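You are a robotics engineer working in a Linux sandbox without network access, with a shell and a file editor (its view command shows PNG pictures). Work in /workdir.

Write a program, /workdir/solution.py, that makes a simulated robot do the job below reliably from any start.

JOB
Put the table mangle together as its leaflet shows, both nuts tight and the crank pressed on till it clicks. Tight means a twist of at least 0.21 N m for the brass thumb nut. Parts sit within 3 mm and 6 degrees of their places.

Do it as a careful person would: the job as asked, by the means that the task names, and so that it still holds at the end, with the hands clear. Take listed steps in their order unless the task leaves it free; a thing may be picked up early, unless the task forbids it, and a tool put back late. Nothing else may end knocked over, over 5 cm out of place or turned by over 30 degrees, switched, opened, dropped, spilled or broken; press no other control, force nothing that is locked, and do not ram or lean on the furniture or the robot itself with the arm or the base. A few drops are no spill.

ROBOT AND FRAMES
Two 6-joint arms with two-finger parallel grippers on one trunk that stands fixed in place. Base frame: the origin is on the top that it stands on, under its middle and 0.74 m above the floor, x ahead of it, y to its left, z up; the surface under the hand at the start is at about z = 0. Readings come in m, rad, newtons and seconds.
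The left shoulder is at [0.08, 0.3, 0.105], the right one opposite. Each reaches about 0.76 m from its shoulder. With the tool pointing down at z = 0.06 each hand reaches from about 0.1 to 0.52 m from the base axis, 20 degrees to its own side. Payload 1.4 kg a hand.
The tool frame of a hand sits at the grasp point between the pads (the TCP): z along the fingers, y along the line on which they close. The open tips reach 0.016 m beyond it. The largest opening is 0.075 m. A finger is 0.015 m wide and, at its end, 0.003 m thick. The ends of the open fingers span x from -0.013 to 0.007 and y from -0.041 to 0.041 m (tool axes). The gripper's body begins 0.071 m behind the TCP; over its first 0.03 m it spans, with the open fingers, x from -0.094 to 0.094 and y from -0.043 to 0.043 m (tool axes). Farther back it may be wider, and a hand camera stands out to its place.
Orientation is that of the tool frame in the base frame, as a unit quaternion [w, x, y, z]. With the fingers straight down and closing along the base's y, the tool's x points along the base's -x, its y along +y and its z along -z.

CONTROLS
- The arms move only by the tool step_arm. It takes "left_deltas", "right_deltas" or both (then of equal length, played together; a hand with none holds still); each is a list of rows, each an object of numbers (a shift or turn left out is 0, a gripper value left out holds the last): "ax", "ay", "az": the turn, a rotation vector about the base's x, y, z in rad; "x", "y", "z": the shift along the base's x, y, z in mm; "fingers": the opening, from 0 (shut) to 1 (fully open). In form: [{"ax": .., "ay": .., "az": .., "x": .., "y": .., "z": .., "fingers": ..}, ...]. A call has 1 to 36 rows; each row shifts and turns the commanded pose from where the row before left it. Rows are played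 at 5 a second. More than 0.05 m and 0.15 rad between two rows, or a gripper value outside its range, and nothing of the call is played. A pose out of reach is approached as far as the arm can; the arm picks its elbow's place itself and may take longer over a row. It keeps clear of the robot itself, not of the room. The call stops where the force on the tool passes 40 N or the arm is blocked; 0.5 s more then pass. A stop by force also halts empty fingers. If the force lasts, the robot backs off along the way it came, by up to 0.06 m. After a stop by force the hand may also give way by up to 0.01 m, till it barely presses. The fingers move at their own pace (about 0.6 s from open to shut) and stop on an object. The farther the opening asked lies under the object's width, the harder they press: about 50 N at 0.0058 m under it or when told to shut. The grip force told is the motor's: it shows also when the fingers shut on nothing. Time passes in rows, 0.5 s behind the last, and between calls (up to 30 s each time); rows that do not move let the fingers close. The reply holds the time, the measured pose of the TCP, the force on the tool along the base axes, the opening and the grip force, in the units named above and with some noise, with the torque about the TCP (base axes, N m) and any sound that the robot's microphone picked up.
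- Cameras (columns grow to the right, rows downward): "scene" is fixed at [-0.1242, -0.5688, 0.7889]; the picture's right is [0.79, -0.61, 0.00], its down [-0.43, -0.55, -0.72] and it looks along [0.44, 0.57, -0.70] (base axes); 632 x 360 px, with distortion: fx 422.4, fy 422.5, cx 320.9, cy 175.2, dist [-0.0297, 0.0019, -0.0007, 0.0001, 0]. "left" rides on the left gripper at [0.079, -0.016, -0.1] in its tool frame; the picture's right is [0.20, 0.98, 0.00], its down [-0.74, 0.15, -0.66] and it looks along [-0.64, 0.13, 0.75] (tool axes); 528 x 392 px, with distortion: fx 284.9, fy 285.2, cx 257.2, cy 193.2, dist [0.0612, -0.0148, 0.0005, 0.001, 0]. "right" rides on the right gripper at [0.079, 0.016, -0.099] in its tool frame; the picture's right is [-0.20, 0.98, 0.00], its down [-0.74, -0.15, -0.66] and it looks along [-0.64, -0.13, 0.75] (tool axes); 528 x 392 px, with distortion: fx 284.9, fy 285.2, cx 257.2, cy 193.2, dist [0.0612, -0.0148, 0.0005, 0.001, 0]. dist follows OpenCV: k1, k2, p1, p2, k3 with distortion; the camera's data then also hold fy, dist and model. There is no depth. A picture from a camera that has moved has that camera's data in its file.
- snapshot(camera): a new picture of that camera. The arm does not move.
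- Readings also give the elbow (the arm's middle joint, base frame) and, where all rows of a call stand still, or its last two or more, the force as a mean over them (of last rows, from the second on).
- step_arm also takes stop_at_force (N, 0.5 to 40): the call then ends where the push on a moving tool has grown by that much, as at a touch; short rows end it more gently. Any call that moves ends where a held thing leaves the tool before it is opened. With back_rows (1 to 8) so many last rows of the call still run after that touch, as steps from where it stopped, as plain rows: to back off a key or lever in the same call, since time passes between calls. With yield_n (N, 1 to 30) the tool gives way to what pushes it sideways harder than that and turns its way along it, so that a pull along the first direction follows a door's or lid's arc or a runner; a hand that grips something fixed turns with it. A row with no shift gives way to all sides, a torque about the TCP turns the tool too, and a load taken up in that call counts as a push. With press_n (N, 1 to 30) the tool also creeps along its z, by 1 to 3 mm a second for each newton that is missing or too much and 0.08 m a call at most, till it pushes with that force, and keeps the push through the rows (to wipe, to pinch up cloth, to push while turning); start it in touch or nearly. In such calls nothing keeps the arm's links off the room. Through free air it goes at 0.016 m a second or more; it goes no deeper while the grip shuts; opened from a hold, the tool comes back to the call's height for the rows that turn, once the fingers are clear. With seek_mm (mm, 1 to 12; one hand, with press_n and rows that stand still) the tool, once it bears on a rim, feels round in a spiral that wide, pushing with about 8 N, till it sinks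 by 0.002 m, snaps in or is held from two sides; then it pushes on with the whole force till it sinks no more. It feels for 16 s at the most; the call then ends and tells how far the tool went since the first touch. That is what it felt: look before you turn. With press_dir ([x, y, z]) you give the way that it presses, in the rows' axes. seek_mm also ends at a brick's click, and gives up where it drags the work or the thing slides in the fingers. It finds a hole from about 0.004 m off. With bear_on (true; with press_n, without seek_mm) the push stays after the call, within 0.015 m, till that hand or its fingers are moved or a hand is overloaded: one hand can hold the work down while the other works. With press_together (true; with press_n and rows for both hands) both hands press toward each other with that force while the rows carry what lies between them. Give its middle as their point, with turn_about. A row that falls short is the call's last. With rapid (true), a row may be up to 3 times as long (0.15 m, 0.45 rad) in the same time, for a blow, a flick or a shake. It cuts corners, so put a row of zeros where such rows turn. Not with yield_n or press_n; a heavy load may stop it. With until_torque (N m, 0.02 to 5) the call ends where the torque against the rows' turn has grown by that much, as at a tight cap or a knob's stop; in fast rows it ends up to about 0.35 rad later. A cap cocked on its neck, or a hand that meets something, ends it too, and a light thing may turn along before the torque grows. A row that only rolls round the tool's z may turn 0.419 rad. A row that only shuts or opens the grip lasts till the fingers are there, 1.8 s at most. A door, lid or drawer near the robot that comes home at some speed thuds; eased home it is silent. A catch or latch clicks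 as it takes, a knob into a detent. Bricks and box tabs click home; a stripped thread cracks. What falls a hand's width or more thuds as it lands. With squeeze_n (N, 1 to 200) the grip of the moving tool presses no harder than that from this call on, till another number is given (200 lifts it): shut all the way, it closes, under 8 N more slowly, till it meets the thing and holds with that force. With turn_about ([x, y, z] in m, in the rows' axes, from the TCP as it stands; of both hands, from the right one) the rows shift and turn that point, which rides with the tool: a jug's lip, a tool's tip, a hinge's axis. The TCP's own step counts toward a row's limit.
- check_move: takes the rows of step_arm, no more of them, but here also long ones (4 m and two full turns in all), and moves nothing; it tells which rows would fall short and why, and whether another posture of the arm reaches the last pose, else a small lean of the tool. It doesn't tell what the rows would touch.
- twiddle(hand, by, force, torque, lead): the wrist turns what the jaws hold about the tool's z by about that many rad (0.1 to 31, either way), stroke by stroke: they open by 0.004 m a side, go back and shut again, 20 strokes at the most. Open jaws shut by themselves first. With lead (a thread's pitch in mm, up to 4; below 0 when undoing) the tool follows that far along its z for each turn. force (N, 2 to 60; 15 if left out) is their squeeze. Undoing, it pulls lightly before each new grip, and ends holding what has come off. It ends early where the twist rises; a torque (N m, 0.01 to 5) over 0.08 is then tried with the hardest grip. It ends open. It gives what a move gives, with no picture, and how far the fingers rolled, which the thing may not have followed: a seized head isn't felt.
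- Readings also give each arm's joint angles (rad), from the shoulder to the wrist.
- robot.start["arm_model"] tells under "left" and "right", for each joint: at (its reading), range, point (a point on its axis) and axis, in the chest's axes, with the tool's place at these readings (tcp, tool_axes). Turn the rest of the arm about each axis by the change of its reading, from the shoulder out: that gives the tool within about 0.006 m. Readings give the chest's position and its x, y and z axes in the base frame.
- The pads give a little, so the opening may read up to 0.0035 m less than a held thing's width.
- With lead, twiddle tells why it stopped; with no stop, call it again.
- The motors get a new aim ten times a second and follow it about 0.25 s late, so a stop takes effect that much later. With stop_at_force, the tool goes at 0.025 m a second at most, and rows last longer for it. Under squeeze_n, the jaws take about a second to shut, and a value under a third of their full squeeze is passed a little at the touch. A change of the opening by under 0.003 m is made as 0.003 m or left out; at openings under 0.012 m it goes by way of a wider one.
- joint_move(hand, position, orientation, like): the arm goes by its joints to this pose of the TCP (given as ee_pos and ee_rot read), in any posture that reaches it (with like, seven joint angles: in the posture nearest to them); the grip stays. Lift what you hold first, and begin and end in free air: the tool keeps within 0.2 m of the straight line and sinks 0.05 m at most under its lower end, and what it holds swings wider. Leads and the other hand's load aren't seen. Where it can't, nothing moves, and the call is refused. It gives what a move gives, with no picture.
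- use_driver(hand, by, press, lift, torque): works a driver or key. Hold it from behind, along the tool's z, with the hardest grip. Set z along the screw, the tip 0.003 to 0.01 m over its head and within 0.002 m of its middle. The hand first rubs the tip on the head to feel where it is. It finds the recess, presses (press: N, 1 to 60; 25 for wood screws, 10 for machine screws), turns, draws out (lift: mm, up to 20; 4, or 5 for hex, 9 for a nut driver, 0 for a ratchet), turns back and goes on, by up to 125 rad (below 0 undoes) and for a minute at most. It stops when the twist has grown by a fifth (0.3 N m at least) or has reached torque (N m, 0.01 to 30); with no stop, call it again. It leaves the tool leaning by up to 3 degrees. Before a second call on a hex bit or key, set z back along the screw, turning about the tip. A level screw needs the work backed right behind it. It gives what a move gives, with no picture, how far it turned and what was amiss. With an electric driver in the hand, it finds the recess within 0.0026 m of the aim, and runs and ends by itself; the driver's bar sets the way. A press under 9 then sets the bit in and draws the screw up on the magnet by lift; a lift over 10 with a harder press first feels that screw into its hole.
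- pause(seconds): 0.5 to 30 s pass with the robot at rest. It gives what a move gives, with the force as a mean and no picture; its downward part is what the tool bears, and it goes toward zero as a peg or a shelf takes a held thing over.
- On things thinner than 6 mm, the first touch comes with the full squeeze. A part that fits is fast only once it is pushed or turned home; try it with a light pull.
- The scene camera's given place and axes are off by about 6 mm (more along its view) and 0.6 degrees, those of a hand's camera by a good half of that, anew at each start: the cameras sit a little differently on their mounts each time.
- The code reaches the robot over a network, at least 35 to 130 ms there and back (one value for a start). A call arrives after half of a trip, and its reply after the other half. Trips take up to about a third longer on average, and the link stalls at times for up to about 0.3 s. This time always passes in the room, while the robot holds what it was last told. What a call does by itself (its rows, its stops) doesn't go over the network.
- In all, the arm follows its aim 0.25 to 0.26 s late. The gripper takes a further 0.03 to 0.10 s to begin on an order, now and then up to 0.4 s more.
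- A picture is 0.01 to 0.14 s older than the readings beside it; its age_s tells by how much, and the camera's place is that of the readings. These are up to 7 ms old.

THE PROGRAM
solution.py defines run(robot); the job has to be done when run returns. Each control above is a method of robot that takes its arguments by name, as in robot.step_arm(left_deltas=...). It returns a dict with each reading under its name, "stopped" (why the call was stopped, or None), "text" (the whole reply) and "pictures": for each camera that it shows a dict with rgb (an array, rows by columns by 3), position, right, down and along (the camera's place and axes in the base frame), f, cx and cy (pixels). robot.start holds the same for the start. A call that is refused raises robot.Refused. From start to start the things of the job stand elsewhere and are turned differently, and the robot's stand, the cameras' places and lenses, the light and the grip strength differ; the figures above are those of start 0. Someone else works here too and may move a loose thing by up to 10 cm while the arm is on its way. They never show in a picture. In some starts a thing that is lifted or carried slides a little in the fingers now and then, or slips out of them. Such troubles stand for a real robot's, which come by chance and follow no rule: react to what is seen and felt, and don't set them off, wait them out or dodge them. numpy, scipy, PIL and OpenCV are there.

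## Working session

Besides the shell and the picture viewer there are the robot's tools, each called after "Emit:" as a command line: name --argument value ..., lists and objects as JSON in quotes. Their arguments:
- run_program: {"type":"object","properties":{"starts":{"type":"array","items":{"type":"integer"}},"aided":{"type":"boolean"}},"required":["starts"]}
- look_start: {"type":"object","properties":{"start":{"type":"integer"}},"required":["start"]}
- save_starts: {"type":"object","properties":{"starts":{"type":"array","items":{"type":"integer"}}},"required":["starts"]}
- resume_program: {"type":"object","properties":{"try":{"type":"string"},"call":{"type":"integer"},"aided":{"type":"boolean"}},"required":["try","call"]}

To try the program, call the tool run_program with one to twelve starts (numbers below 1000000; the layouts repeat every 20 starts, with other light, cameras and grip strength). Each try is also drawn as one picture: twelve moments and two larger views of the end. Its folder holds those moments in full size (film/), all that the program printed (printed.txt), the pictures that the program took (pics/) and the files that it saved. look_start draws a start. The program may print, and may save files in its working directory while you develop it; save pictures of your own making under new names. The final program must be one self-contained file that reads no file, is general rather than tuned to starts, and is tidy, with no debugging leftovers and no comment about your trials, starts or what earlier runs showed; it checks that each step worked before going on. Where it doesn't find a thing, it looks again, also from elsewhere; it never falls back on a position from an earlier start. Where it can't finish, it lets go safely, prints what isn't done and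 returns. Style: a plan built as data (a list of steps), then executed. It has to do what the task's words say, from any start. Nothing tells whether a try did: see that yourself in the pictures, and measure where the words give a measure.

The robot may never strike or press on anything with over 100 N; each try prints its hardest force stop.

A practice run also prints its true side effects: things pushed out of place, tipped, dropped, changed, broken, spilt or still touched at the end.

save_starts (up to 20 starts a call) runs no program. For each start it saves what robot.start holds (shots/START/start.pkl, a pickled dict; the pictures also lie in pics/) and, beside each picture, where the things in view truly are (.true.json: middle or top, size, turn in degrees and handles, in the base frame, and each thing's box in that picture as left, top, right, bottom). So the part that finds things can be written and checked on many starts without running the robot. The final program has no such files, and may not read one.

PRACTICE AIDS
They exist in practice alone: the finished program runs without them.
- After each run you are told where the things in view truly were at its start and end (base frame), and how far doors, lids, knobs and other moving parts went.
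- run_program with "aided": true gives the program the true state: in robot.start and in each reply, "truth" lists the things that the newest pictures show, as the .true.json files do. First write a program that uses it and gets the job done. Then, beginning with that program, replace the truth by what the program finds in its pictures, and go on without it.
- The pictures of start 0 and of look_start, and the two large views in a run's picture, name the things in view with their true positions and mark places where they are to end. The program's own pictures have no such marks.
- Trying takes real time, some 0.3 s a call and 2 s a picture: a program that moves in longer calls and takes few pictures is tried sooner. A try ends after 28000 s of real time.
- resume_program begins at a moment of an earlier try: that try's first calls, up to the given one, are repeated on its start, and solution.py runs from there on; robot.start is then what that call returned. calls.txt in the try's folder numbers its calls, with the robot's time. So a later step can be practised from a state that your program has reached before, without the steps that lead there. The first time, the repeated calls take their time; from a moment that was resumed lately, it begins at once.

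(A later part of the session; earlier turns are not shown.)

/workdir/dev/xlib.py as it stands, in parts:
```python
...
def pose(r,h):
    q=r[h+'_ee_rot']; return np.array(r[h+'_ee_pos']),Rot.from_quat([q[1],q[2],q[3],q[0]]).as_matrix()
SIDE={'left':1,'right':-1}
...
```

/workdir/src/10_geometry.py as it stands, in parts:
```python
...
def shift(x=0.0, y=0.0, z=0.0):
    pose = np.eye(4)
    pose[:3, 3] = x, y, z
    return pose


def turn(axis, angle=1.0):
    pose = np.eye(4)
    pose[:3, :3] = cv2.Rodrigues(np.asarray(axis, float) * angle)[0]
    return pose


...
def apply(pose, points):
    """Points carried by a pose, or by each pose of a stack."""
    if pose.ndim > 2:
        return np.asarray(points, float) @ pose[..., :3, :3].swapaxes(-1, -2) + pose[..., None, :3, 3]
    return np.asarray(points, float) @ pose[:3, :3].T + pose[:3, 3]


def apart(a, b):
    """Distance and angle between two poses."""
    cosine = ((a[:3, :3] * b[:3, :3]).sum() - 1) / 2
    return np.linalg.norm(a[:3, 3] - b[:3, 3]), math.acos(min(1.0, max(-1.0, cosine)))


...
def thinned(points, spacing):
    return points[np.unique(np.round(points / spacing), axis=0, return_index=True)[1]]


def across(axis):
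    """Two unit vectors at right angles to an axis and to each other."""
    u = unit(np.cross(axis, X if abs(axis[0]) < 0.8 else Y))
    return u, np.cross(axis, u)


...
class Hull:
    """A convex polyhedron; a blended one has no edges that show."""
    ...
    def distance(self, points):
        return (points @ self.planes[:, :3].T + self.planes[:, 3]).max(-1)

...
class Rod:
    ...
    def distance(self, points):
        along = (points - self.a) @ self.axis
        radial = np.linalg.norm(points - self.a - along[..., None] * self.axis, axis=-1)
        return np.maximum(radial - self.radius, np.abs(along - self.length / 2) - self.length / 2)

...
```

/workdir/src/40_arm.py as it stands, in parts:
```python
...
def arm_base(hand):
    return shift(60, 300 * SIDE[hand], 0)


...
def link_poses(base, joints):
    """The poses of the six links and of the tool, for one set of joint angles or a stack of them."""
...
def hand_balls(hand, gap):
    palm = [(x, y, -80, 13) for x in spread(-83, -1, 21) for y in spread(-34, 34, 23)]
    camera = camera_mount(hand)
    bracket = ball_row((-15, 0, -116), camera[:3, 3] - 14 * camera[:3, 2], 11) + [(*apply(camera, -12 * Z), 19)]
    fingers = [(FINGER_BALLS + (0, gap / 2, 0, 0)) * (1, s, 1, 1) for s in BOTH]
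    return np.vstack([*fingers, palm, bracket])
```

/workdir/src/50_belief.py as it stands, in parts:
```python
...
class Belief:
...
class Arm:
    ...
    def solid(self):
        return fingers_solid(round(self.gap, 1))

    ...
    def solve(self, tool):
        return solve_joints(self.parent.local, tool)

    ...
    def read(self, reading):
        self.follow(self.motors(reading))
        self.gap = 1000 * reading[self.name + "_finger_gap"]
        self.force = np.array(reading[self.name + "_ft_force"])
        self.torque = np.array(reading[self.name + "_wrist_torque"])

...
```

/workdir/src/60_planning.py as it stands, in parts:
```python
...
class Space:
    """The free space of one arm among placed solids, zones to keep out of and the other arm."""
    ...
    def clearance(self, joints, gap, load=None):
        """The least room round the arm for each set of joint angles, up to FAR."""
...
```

View /workdir/v/a.png

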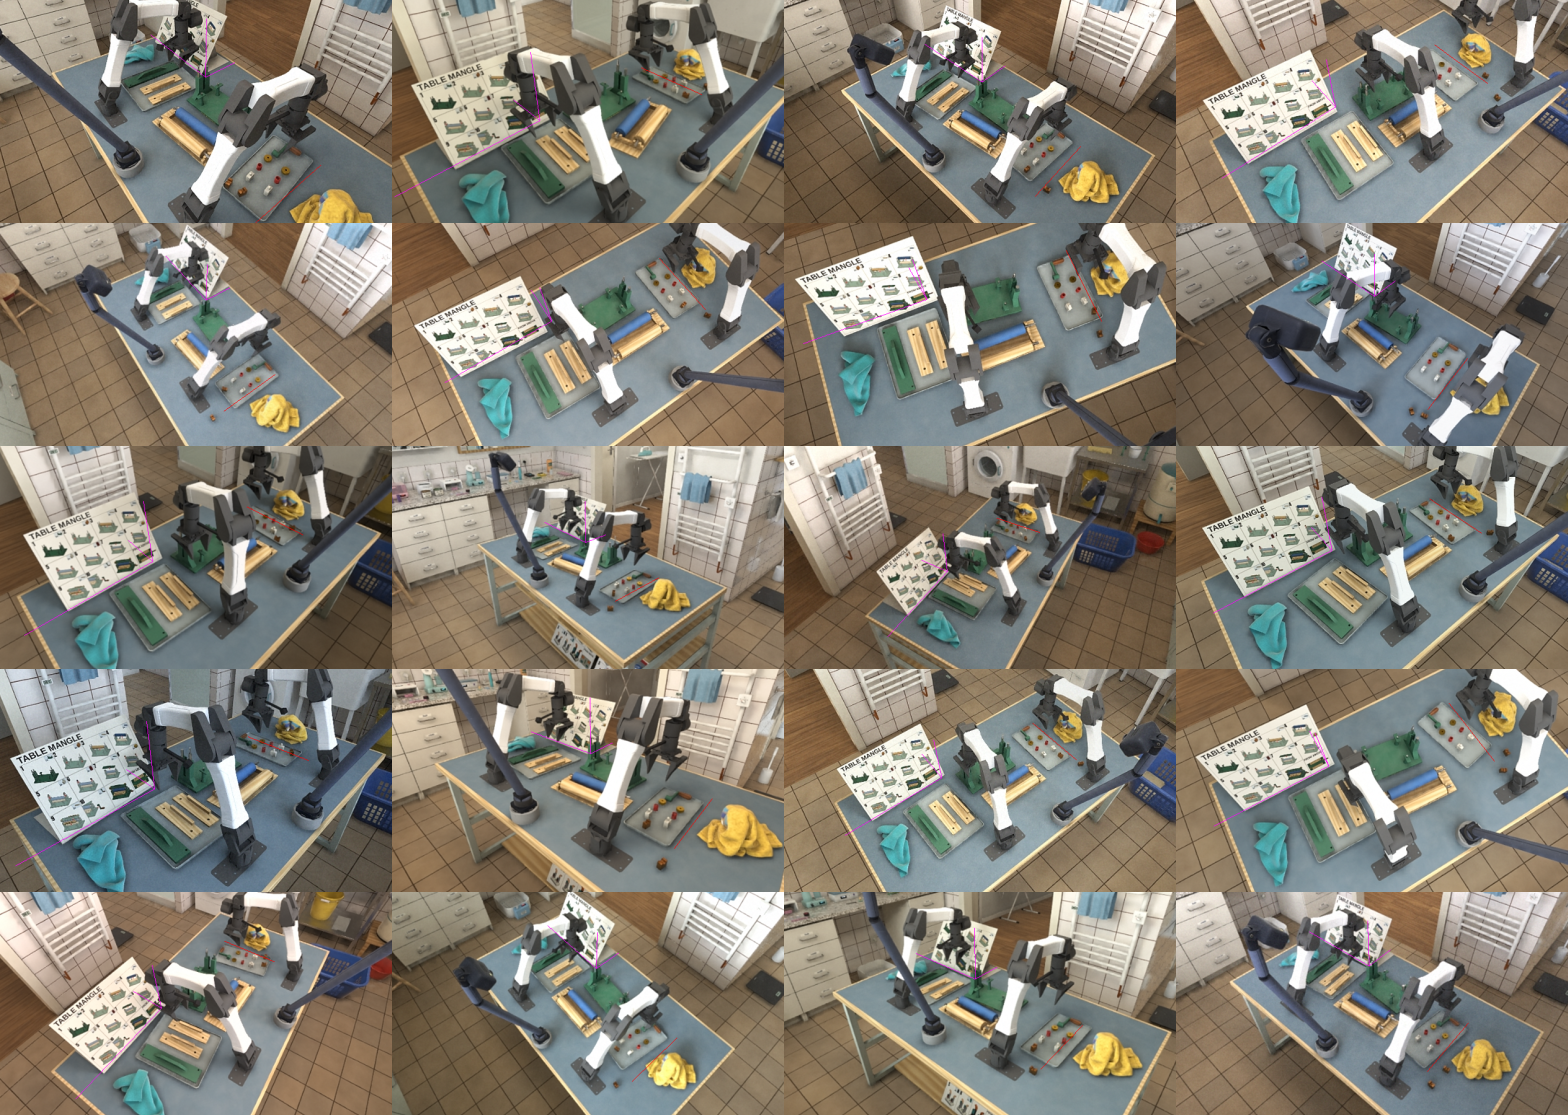

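```bash
cd /workdir && cat > src/65_grasping.py <<'E'


# ----------------------------------------------------------------------------
# Kinds of parts, their seats in the frame, and the choice of grasps
# ----------------------------------------------------------------------------

PAD = 8.0
Grasp = namedtuple("Grasp", "tool width cost")
Hold = namedtuple("Hold", "worth arm grasp pose joints")


class Kind:
    """A sort of part: its shape, the turns that leave it alike, and where it can be pinched.

    A pinch is a point between the pads, the line on which they close, the width there and a cost.
    """

    def __init__(self, name, solid, pinches, axis=Z, order=1, lying=0.0, squeeze=25.0):
        self.name, self.solid, self.lying, self.squeeze = name, solid, lying, squeeze
        self.axis, self.order = axis, order
        self.alike = np.array([turn(axis, 2 * math.pi * k / order) for k in range(order)])
        self.load = thinned(solid.surface, max(5.0, np.ptp(solid.corners, axis=0).max() / 24))
        self.grasps = []
        for centre, line, width, cost in pinches:
            balls = hand_balls("left", width + 8)
            for side in BOTH:
                level = shift(*centre)
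                level[:3, :3] = np.array([np.cross(side * line, across(line)[0]), side * line, across(line)[0]]).T
                for tilt in np.arange(0, 360, 7.5 if order < 3 or axis[2] else 15) * DEG:
                    tool = level @ turn(Y, tilt) @ shift(z=-PAD)
                    if (solid.distance(apply(tool, balls[:, :3])) - balls[:, 3]).min() > 2:
                        self.grasps.append(Grasp(tool, width, cost))
        self.tools = np.array([grasp.tool for grasp in self.grasps])

    def nearest(self, pose, like):
        """Of the poses that are as good as `pose`, the one that is nearest to `like`."""
        if self.order > 2:
            u, v = across(self.axis)
            seen = pose[:3, :3].T @ like[:3, :3]
            return pose @ turn(self.axis, math.atan2(v @ seen @ u - u @ seen @ v, u @ seen @ u + v @ seen @ v))
        return min(pose @ self.alike, key=lambda other: apart(other, like)[1])


def roller_kind(name, solid):
    return Kind(name, solid, [((0, 0, 0), X, 44, 0)], Y, 24, lying=22, squeeze=200)


BEARINGS = Kind("bearing", BEARING, [((0, 0, 20.5), Y, 15, 0)], order=2)
BLOCKS = Kind("pressure block", BLOCK, [((0, 0, 24), Y, 15, 0)], order=2)
SPRINGS = Kind("spring", SPRING, [((0, 0, 17), Y, 16.3, 0)], order=24)
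NUTS = Kind("nut", NUT, [((0, 0, 14.5), Y, 28, 0)], order=24)
WOOD_ROLLERS, RUBBER_ROLLERS = roller_kind("wooden roller", WOOD_ROLLER), roller_kind("rubber roller", RUBBER_ROLLER)
BEAMS = Kind("top beam", BEAM, [((0, y, 23), X, 13.6, abs(y) / 60) for y in (-15, 0, 15)], order=2, squeeze=200)
BOARDS = Kind("feed board", BOARD, [((19.25, y, 20), X, 11.5, abs(y) / 120) for y in (-30, 0, 30)], squeeze=200)
CRANKS = Kind("crank", CRANK, [((0, -13, 0), X, 22, 0)], lying=11, squeeze=200)

# A seat is a pose in the frame. The part goes in against `out`; `stations` are the distances
# from the seat at which it is let go, first meets the frame, and waits before going in.
Seat = namedtuple("Seat", "pose out stations")

BEARING_Z, WOOD_Z, RUBBER_Z, BLOCK_Z = 36.0, 60.0, 104.0, 104.0


def seat_at(x, y, z, release, entry, hover, spin=0.0):
    return Seat(shift(x, y, z) @ turn(Z, spin), Z, (release - z, entry - z, hover - z))


def bearing_seat(side):
    return seat_at(0, side * POST_Y, BEARING_Z, POST_TOP - 9, POST_TOP, POST_TOP + 40)


def roller_seat(z):
    return seat_at(0, 0, z, z, POST_TOP + 5.6, STUD_TOP + 20)


def block_seat(side):
    return seat_at(0, side * POST_Y, BLOCK_Z, POST_TOP - 12, POST_TOP, POST_TOP + 40)


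def spring_seat(side):
    return seat_at(0, side * POST_Y, BLOCK_Z + 26.5, BLOCK_Z + 26.5, BLOCK_Z + 38, PILLAR_TOP + 8)


def nut_seat(side):
    return seat_at(-side * STUD_X, side * POST_Y, PILLAR_TOP + 10, STUD_TOP - 4, STUD_TOP, STUD_TOP + 10)


def board_seat(side):
    return seat_at(side * (PIN_X + 4), 0, SHELF_TOP, SHELF_TOP, PIN_TOP, PIN_TOP + 10, 0 if side > 0 else math.pi)


BEAM_SEAT = seat_at(0, 0, PILLAR_TOP, PILLAR_TOP + 1, STUD_TOP, STUD_TOP + 10)
CRANK_SEAT = Seat(shift(0, -146, RUBBER_Z), -Y, (0, 16, 30))


def holds(space, kind, pose, way, wanted=None, opening=14):
    """The best hold for each grasp with which the arm can move a part from a pose by each shift of a way."""
    arm = space.arm
    indices = np.arange(len(kind.grasps)) if wanted is None else np.array(sorted(wanted), int)
    poses = pose @ kind.alike
    tools = poses[:, None] @ kind.tools[indices]
    joints = np.array([arm.solve(shift(*step) @ tools) for step in way])
    room = arm.room(joints).min(0)
    room[np.abs(np.nan_to_num(joints[0] - joints[-1])).max(-1) > 1.0] = -9
    leaning = np.arccos(np.clip(-tools[..., 2, 2], -1, 1))
    promise = np.minimum(room / 0.22, 1) - 0.25 * leaning ** 2 - 0.04 * np.nan_to_num(np.abs(joints[0, ..., 4:])).sum(-1)
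    found = {}
    for column in np.flatnonzero((room > 0.045).any(0)):
        grasp = kind.grasps[indices[column]]
        rows = [row for row in np.argsort(-promise[:, column]) if room[row, column] > 0.045]
        gap = min(grasp.width + opening, FULL_GAP)
        clear = space.clearance(joints[:, rows, column].reshape(-1, 6), gap).reshape(len(way), -1).min(0)
        worth = promise[rows, column] + np.minimum(clear, 4) / 8 - 0.5 - grasp.cost
        if clear.max() > 0.3:
            best = np.argmax(np.where(clear > 0.3, worth, -9))
            found[indices[column]] = Hold(worth[best], arm, grasp, poses[rows[best]], joints[:, rows[best], column])
    return found


def best_transfer(picks, places):
    """Of holds by arm and grasp at two places, the best pair that has both in common."""
    pairs = [(picks[hand][k], places[hand][k]) for hand in picks for k in picks[hand] if k in places[hand]]
    return max(pairs, key=pair_worth, default=None)


def pair_worth(pair):
    return min(hold.worth for hold in pair) + 0.1 * sum(hold.worth for hold in pair) - 0.2
E
cat > dev/truth.py <<'E'
NAMES={'bronze bearing':BEARINGS,'pressure block':BLOCKS,'coil spring':SPRINGS,'brass thumb nut':NUTS,'wooden roller':WOOD_ROLLERS,'rubber roller':RUBBER_ROLLERS,'top beam':BEAMS,'feed board':BOARDS,'mangle crank':CRANKS}
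def true_pose(t):
    x,y,z=np.array(t['centre'])*1e3;a=t['yaw']*DEG;n=t['name'];z0=t['foot_top_z'][0]*1e3
    if n=='wooden roller': return shift(x,y,z)@turn(Z,a)
    if n=='rubber roller': return shift(x,y,z)@turn(Z,a)@shift(0,11,0)
    if n=='mangle crank': return shift(x,y,z)@turn(Z,a+DEG)@shift(-31,38,0)
    if n=='feed board': return shift(x,y,z0)@turn(Z,a-90*DEG)
    return shift(x,y,z0)@turn(Z,a+90*DEG)
def layout(s):
    T={}
    for f in glob.glob(f'/workdir/shots/{s%20}/pics/*.true.json'):
        for t in json.load(open(f))['things']: T[t['name'],tuple(t['centre'])]=t
    T=list(T.values())
    return true_pose([t for t in T if t['name']=='mangle frame'][0]),[(NAMES[t['name']],true_pose(t)) for t in T if t['name'] in NAMES]
E
cat > dev/feas.py <<'E'
exec(open('dev/lib.py').read());exec(open('dev/truth.py').read())
def fake(q):
    r={}
    for h in SIDE:
        T=link_poses(arm_base(h),np.array(q)*[SIDE[h],1,1,1,1,1])[-1];x,y,z,w=Rotation.from_matrix(T[:3,:3]).as_quat()
        r.update({h+'_ee_pos':T[:3,3]/1e3,h+'_ee_rot':[w,x,y,z],h+'_finger_gap':.075,h+'_ft_force':[0]*3,h+'_wrist_torque':[0]*3})
    return r
CR=[shift(0,-146,RUBBER_Z)@turn(Y,a*DEG) for a in(0,30,60,90)]
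STEPS=[('bR',BEARINGS,bearing_seat(-1)),('bL',BEARINGS,bearing_seat(1)),('wood',WOOD_ROLLERS,roller_seat(WOOD_Z)),('rub',RUBBER_ROLLERS,roller_seat(RUBBER_Z)),('pR',BLOCKS,block_seat(-1)),('pL',BLOCKS,block_seat(1)),
 ('sR',SPRINGS,spring_seat(-1)),('sL',SPRINGS,spring_seat(1)),('beam',BEAMS,BEAM_SEAT),('nR',NUTS,nut_seat(-1)),('nL',NUTS,nut_seat(1)),('fF',BOARDS,board_seat(-1)),('fB',BOARDS,board_seat(1)),('crank',CRANKS,CRANK_SEAT)]
for s in map(int,sys.argv[1:]):
    F,parts=layout(s);B=Belief();r=fake([1.2,-.3,1.2,1.2,0,0]);arms={h:Arm(h,B,r) for h in SIDE};x0,y0=F[:2,3]
    zones=[Hull([(x0+x,y0+y,z) for x,z in((85,0),(175,300),(400,0),(400,300)) for y in(200,750)],'')]
    placed=[(FRAME,F)];out=[];t0=time.time()
    for name,kind,seat in STEPS:
        c=[p for p in parts if p[0] is kind]
        if not c: out.append(name+' ?');continue
        p=c[0];parts=[q for q in parts if q is not p];G=F@seat.pose;o=F[:3,:3]@seat.out;st=seat.stations
        S={h:Space(arms[h],arms['left' if h=='right' else 'right'],placed+[(k.solid,T) for k,T in parts],zones) for h in SIDE}
        pl={h:holds(S[h],kind,G,[o*d for d in st],opening=6) for h in SIDE};pk={h:holds(S[h],kind,p[1],[0*Z,40*Z]) for h in SIDE}
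        b=best_transfer(pk,pl);f=lambda d:'/'.join('%.1f'%max(v.worth for v in d[h].values()) if d[h] else '-' for h in SIDE).replace('0.','.')
        out.append(f"{name} "+(f"{b[0].arm.name[0].upper()}{pair_worth(b):.1f}".replace('0.','.') if b else f"[{f(pk)}>{f(pl)}]"));placed.append((kind.solid,G))
    print(s,int(x0),int(y0),' '.join(out),'%.0fs'%(time.time()-t0),flush=True)
E
export OMP_NUM_THREADS=1 OPENBLAS_NUM_THREADS=1; (python3 dev/feas.py 13 4 1 18 0 9 16 > /tmp/f1 2>&1 &  python3 dev/feas.py 5 6 15 8 7 3 > /tmp/f2 2>&1; wait); cat /tmp/f1 /tmp/f2
```

```text
Traceback (most recent call last):
  File "/workdir/dev/feas.py", line 20, in <module>
    pl={h:holds(S[h],kind,G,[o*d for d in st],opening=6) for h in SIDE};pk={h:holds(S[h],kind,p[1],[0*Z,40*Z]) for h in SIDE}
          ~~~~~^^^^^^^^^^^^^^^^^^^^^^^^^^^^^^^^^^^^^^^^^
  File "/workdir/src/65_grasping.py", line 101, in holds
    tools = poses[:, None] @ kind.tools[indices]
            ~~~~~~~~~~~~~~~^~~~~~~~~~~~~~~~~~~~~
ValueError: matmul: Input operand 1 has a mismatch in its core dimension 0, with gufunc signature (n?,k),(k,m?)->(n?,m?) (size 0 is different from 4)
Traceback (most recent call last):
  File "/workdir/dev/feas.py", line 20, in <module>
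    pl={h:holds(S[h],kind,G,[o*d for d in st],opening=6) for h in SIDE};pk={h:holds(S[h],kind,p[1],[0*Z,40*Z]) for h in SIDE}
          ~~~~~^^^^^^^^^^^^^^^^^^^^^^^^^^^^^^^^^^^^^^^^^
  File "/workdir/src/65_grasping.py", line 101, in holds
    tools = poses[:, None] @ kind.tools[indices]
            ~~~~~~~~~~~~~~~^~~~~~~~~~~~~~~~~~~~~
ValueError: matmul: Input operand 1 has a mismatch in its core dimension 0, with gufunc signature (n?,k),(k,m?)->(n?,m?) (size 0 is different from 4)
```

```bash
cd /workdir && sed -i 's/CRANK, \[((0, -13, 0), X, 22, 0)\]/CRANK, [((0, -7, 0), X, 22, 0)]/' src/65_grasping.py && export OMP_NUM_THREADS=1 OPENBLAS_NUM_THREADS=1; python3 -c "
exec(open('dev/lib.py').read());exec(open('dev/truth.py').read())
print({k.name:(len(k.grasps),len(k.load)) for k in NAMES.values()})"; (python3 dev/feas.py 13 4 1 18 0 9 16 > /tmp/f1 2>&1 &  python3 dev/feas.py 5 6 15 8 7 3 > /tmp/f2 2>&1; wait); cat /tmp/f1 /tmp/f2
```

```text
{'bearing': (96, 156), 'pressure block': (96, 185), 'spring': (96, 106), 'nut': (96, 103), 'wooden roller': (20, 320), 'rubber roller': (20, 320), 'top beam': (70, 409), 'feed board': (92, 410), 'crank': (0, 348)}
Traceback (most recent call last):
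  File "/workdir/dev/feas.py", line 20, in <module>
    pl={h:holds(S[h],kind,G,[o*d for d in st],opening=6) for h in SIDE};pk={h:holds(S[h],kind,p[1],[0*Z,40*Z]) for h in SIDE}
          ~~~~~^^^^^^^^^^^^^^^^^^^^^^^^^^^^^^^^^^^^^^^^^
  File "/workdir/src/65_grasping.py", line 101, in holds
    tools = poses[:, None] @ kind.tools[indices]
            ~~~~~~~~~~~~~~~^~~~~~~~~~~~~~~~~~~~~
ValueError: matmul: Input operand 1 has a mismatch in its core dimension 0, with gufunc signature (n?,k),(k,m?)->(n?,m?) (size 0 is different from 4)
Traceback (most recent call last):
  File "/workdir/dev/feas.py", line 20, in <module>
    pl={h:holds(S[h],kind,G,[o*d for d in st],opening=6) for h in SIDE};pk={h:holds(S[h],kind,p[1],[0*Z,40*Z]) for h in SIDE}
          ~~~~~^^^^^^^^^^^^^^^^^^^^^^^^^^^^^^^^^^^^^^^^^
  File "/workdir/src/65_grasping.py", line 101, in holds
    tools = poses[:, None] @ kind.tools[indices]
            ~~~~~~~~~~~~~~~^~~~~~~~~~~~~~~~~~~~~
ValueError: matmul: Input operand 1 has a mismatch in its core dimension 0, with gufunc signature (n?,k),(k,m?)->(n?,m?) (size 0 is different from 4)
```

```bash
cd /workdir && sed -i 's/CRANK, \[((0, -7, 0), X, 22, 0)\]/CRANK, [((0, -5, 0), X, 22, 0), ((24, -20, 0), Y, 8, 0.3)]/' src/65_grasping.py && export OMP_NUM_THREADS=1 OPENBLAS_NUM_THREADS=1;  (python3 dev/feas.py 13 4 1 18 0 9 16 > /tmp/f1 2>&1 &  python3 dev/feas.py 5 6 15 8 7 3 > /tmp/f2 2>&1; wait); cat /tmp/f1 /tmp/f2
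```

```text
13 450 -48 bR [-/1.0>.6/.9] bL [-/1.0>.9/.7] wood R.9 rub R.9 pR R.5 pL [-/1.0>.5/.1] sR R.9 sL R-.2 beam [1.0/->.4/.8] nR R.9 nL R.8 fF [1.0/->-/-] fB [1.0/->-/-] crank [-/.9>-/-] 6s
4 390 -33 bR [-/1.0>.6/.9] bL [-/1.0>.9/.7] wood L.9 rub L.9 pR R.4 pL [-/1.0>.5/.1] sR R.9 sL R.7 beam L.7 nR R.9 nL R.9 fF [1.0/->-/-] fB [1.0/-.4>-/-] crank [-/.9>-/-] 6s
1 453 -21 bR [-/1.0>.6/.9] bL [-/1.0>.9/.7] wood L.9 rub L.9 pR R.4 pL [-/1.0>.5/.1] sR R.9 sL [-/1.0>.9/.7] beam L.4 nR R.9 nL R.8 fF [1.0/->-/-] fB [1.0/.5>-/-] crank [-/.9>-/-] 6s
18 392 -15 bR [-/1.0>.6/.9] bL [-/1.0>.9/.7] wood L.9 rub R.9 pR R-.1 pL [-/1.0>.5/.1] sR R.9 sL R.7 beam L.8 nR R.9 nL R.9 fF [1.0/->-/-] fB [1.0/->-/-] crank [-/.9>-/-] 6s
0 441 12 bR [-/1.0>.7/.9] bL [-/1.0>.9/.7] wood L.9 rub L.9 pR R.4 pL [-/1.0>.5/.1] sR R.9 sL [-/1.0>1.0/.7] beam L.7 nR R.9 nL R.6 fF [1.0/->-/-] fB [1.0/->-/-] crank [-/.9>-/-] 5s
9 452 24 bR R.8 bL [-/1.0>.9/.6] wood L.9 rub L.9 pR R.4 pL [-/1.0>.5/.1] sR R.9 sL [-/1.0>1.0/.6] beam L.5 nR R.9 nL R.4 fF [1.0/->-/-] fB [1.0/->-/-] crank [-/.9>-/-] 6s
16 453 54 bR R.8 bL [-/1.0>.9/.6] wood L.9 rub L.9 pR R.4 pL [-/1.0>.5/.1] sR R.9 sL [-/1.0>1.0/.6] beam L.7 nR R.9 nL R.4 fF [1.0/->-/-] fB [1.0/->-/-] crank [-/.9>-/-] 6s
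5 446 106 bR R.8 bL [-/->.9/.3] wood L.9 rub L.9 pR R-.2 pL [-/1.0>.5/-.0] sR R.9 sL L.7 beam L-.2 nR R.9 nL [-/1.0>1.0/.6] fF [1.0/->-/-] fB [1.0/->-/-] crank [-/1.0>-/-] 6s
6 454 116 bR [-/.9>.9/.8] bL [-/1.0>1.0/-] wood L.8 rub L.9 pR [-.2/1.0>.1/.1] pL [-/1.0>.5/-] sR R.9 sL L.7 beam [1.0/->-/.4] nR R.9 nL L-.1 fF [1.0/->-/-] fB [1.0/->-/-] crank [-/1.0>-/-] 5s
15 450 120 bR [-/->.9/.8] bL [-/1.0>1.0/-] wood L.8 rub L.9 pR [-/1.0>.1/.1] pL [-/1.0>.5/-] sR R.9 sL L.7 beam [1.0/->-/.4] nR R.9 nL L.4 fF [1.0/->-/-] fB [1.0/->-/-] crank [-/.9>-/-] 6s
8 391 123 bR R.9 bL [-/1.0>.9/.2] wood L.9 rub L.9 pR R.4 pL [-/1.0>.5/-.3] sR R.9 sL L.8 beam L.6 nR R.9 nL L.4 fF [1.0/->-/-] fB [1.0/->-/-] crank [-/1.0>-/-] 6s
7 444 204 bR [-/1.0>.9/.7] bL L.9 wood L.8 rub L.9 pR L.4 pL [.8/1.0>.5/-] sR L.9 sL L.9 beam [.9/->-/-] nR L.9 nL L.9 fF [1.0/->-/-] fB [1.0/->-/-] crank [-/.9>-/-] 6s
3 402 251 bR [-/.9>.9/.6] bL [-/1.0>.9/-] wood L.8 rub L.9 pR L.5 pL L.5 sR L.9 sL L1.0 beam [1.0/->-/-] nR L.9 nL ? fF [1.0/->-/-] fB [1.0/->-/-] crank ? 6s
```

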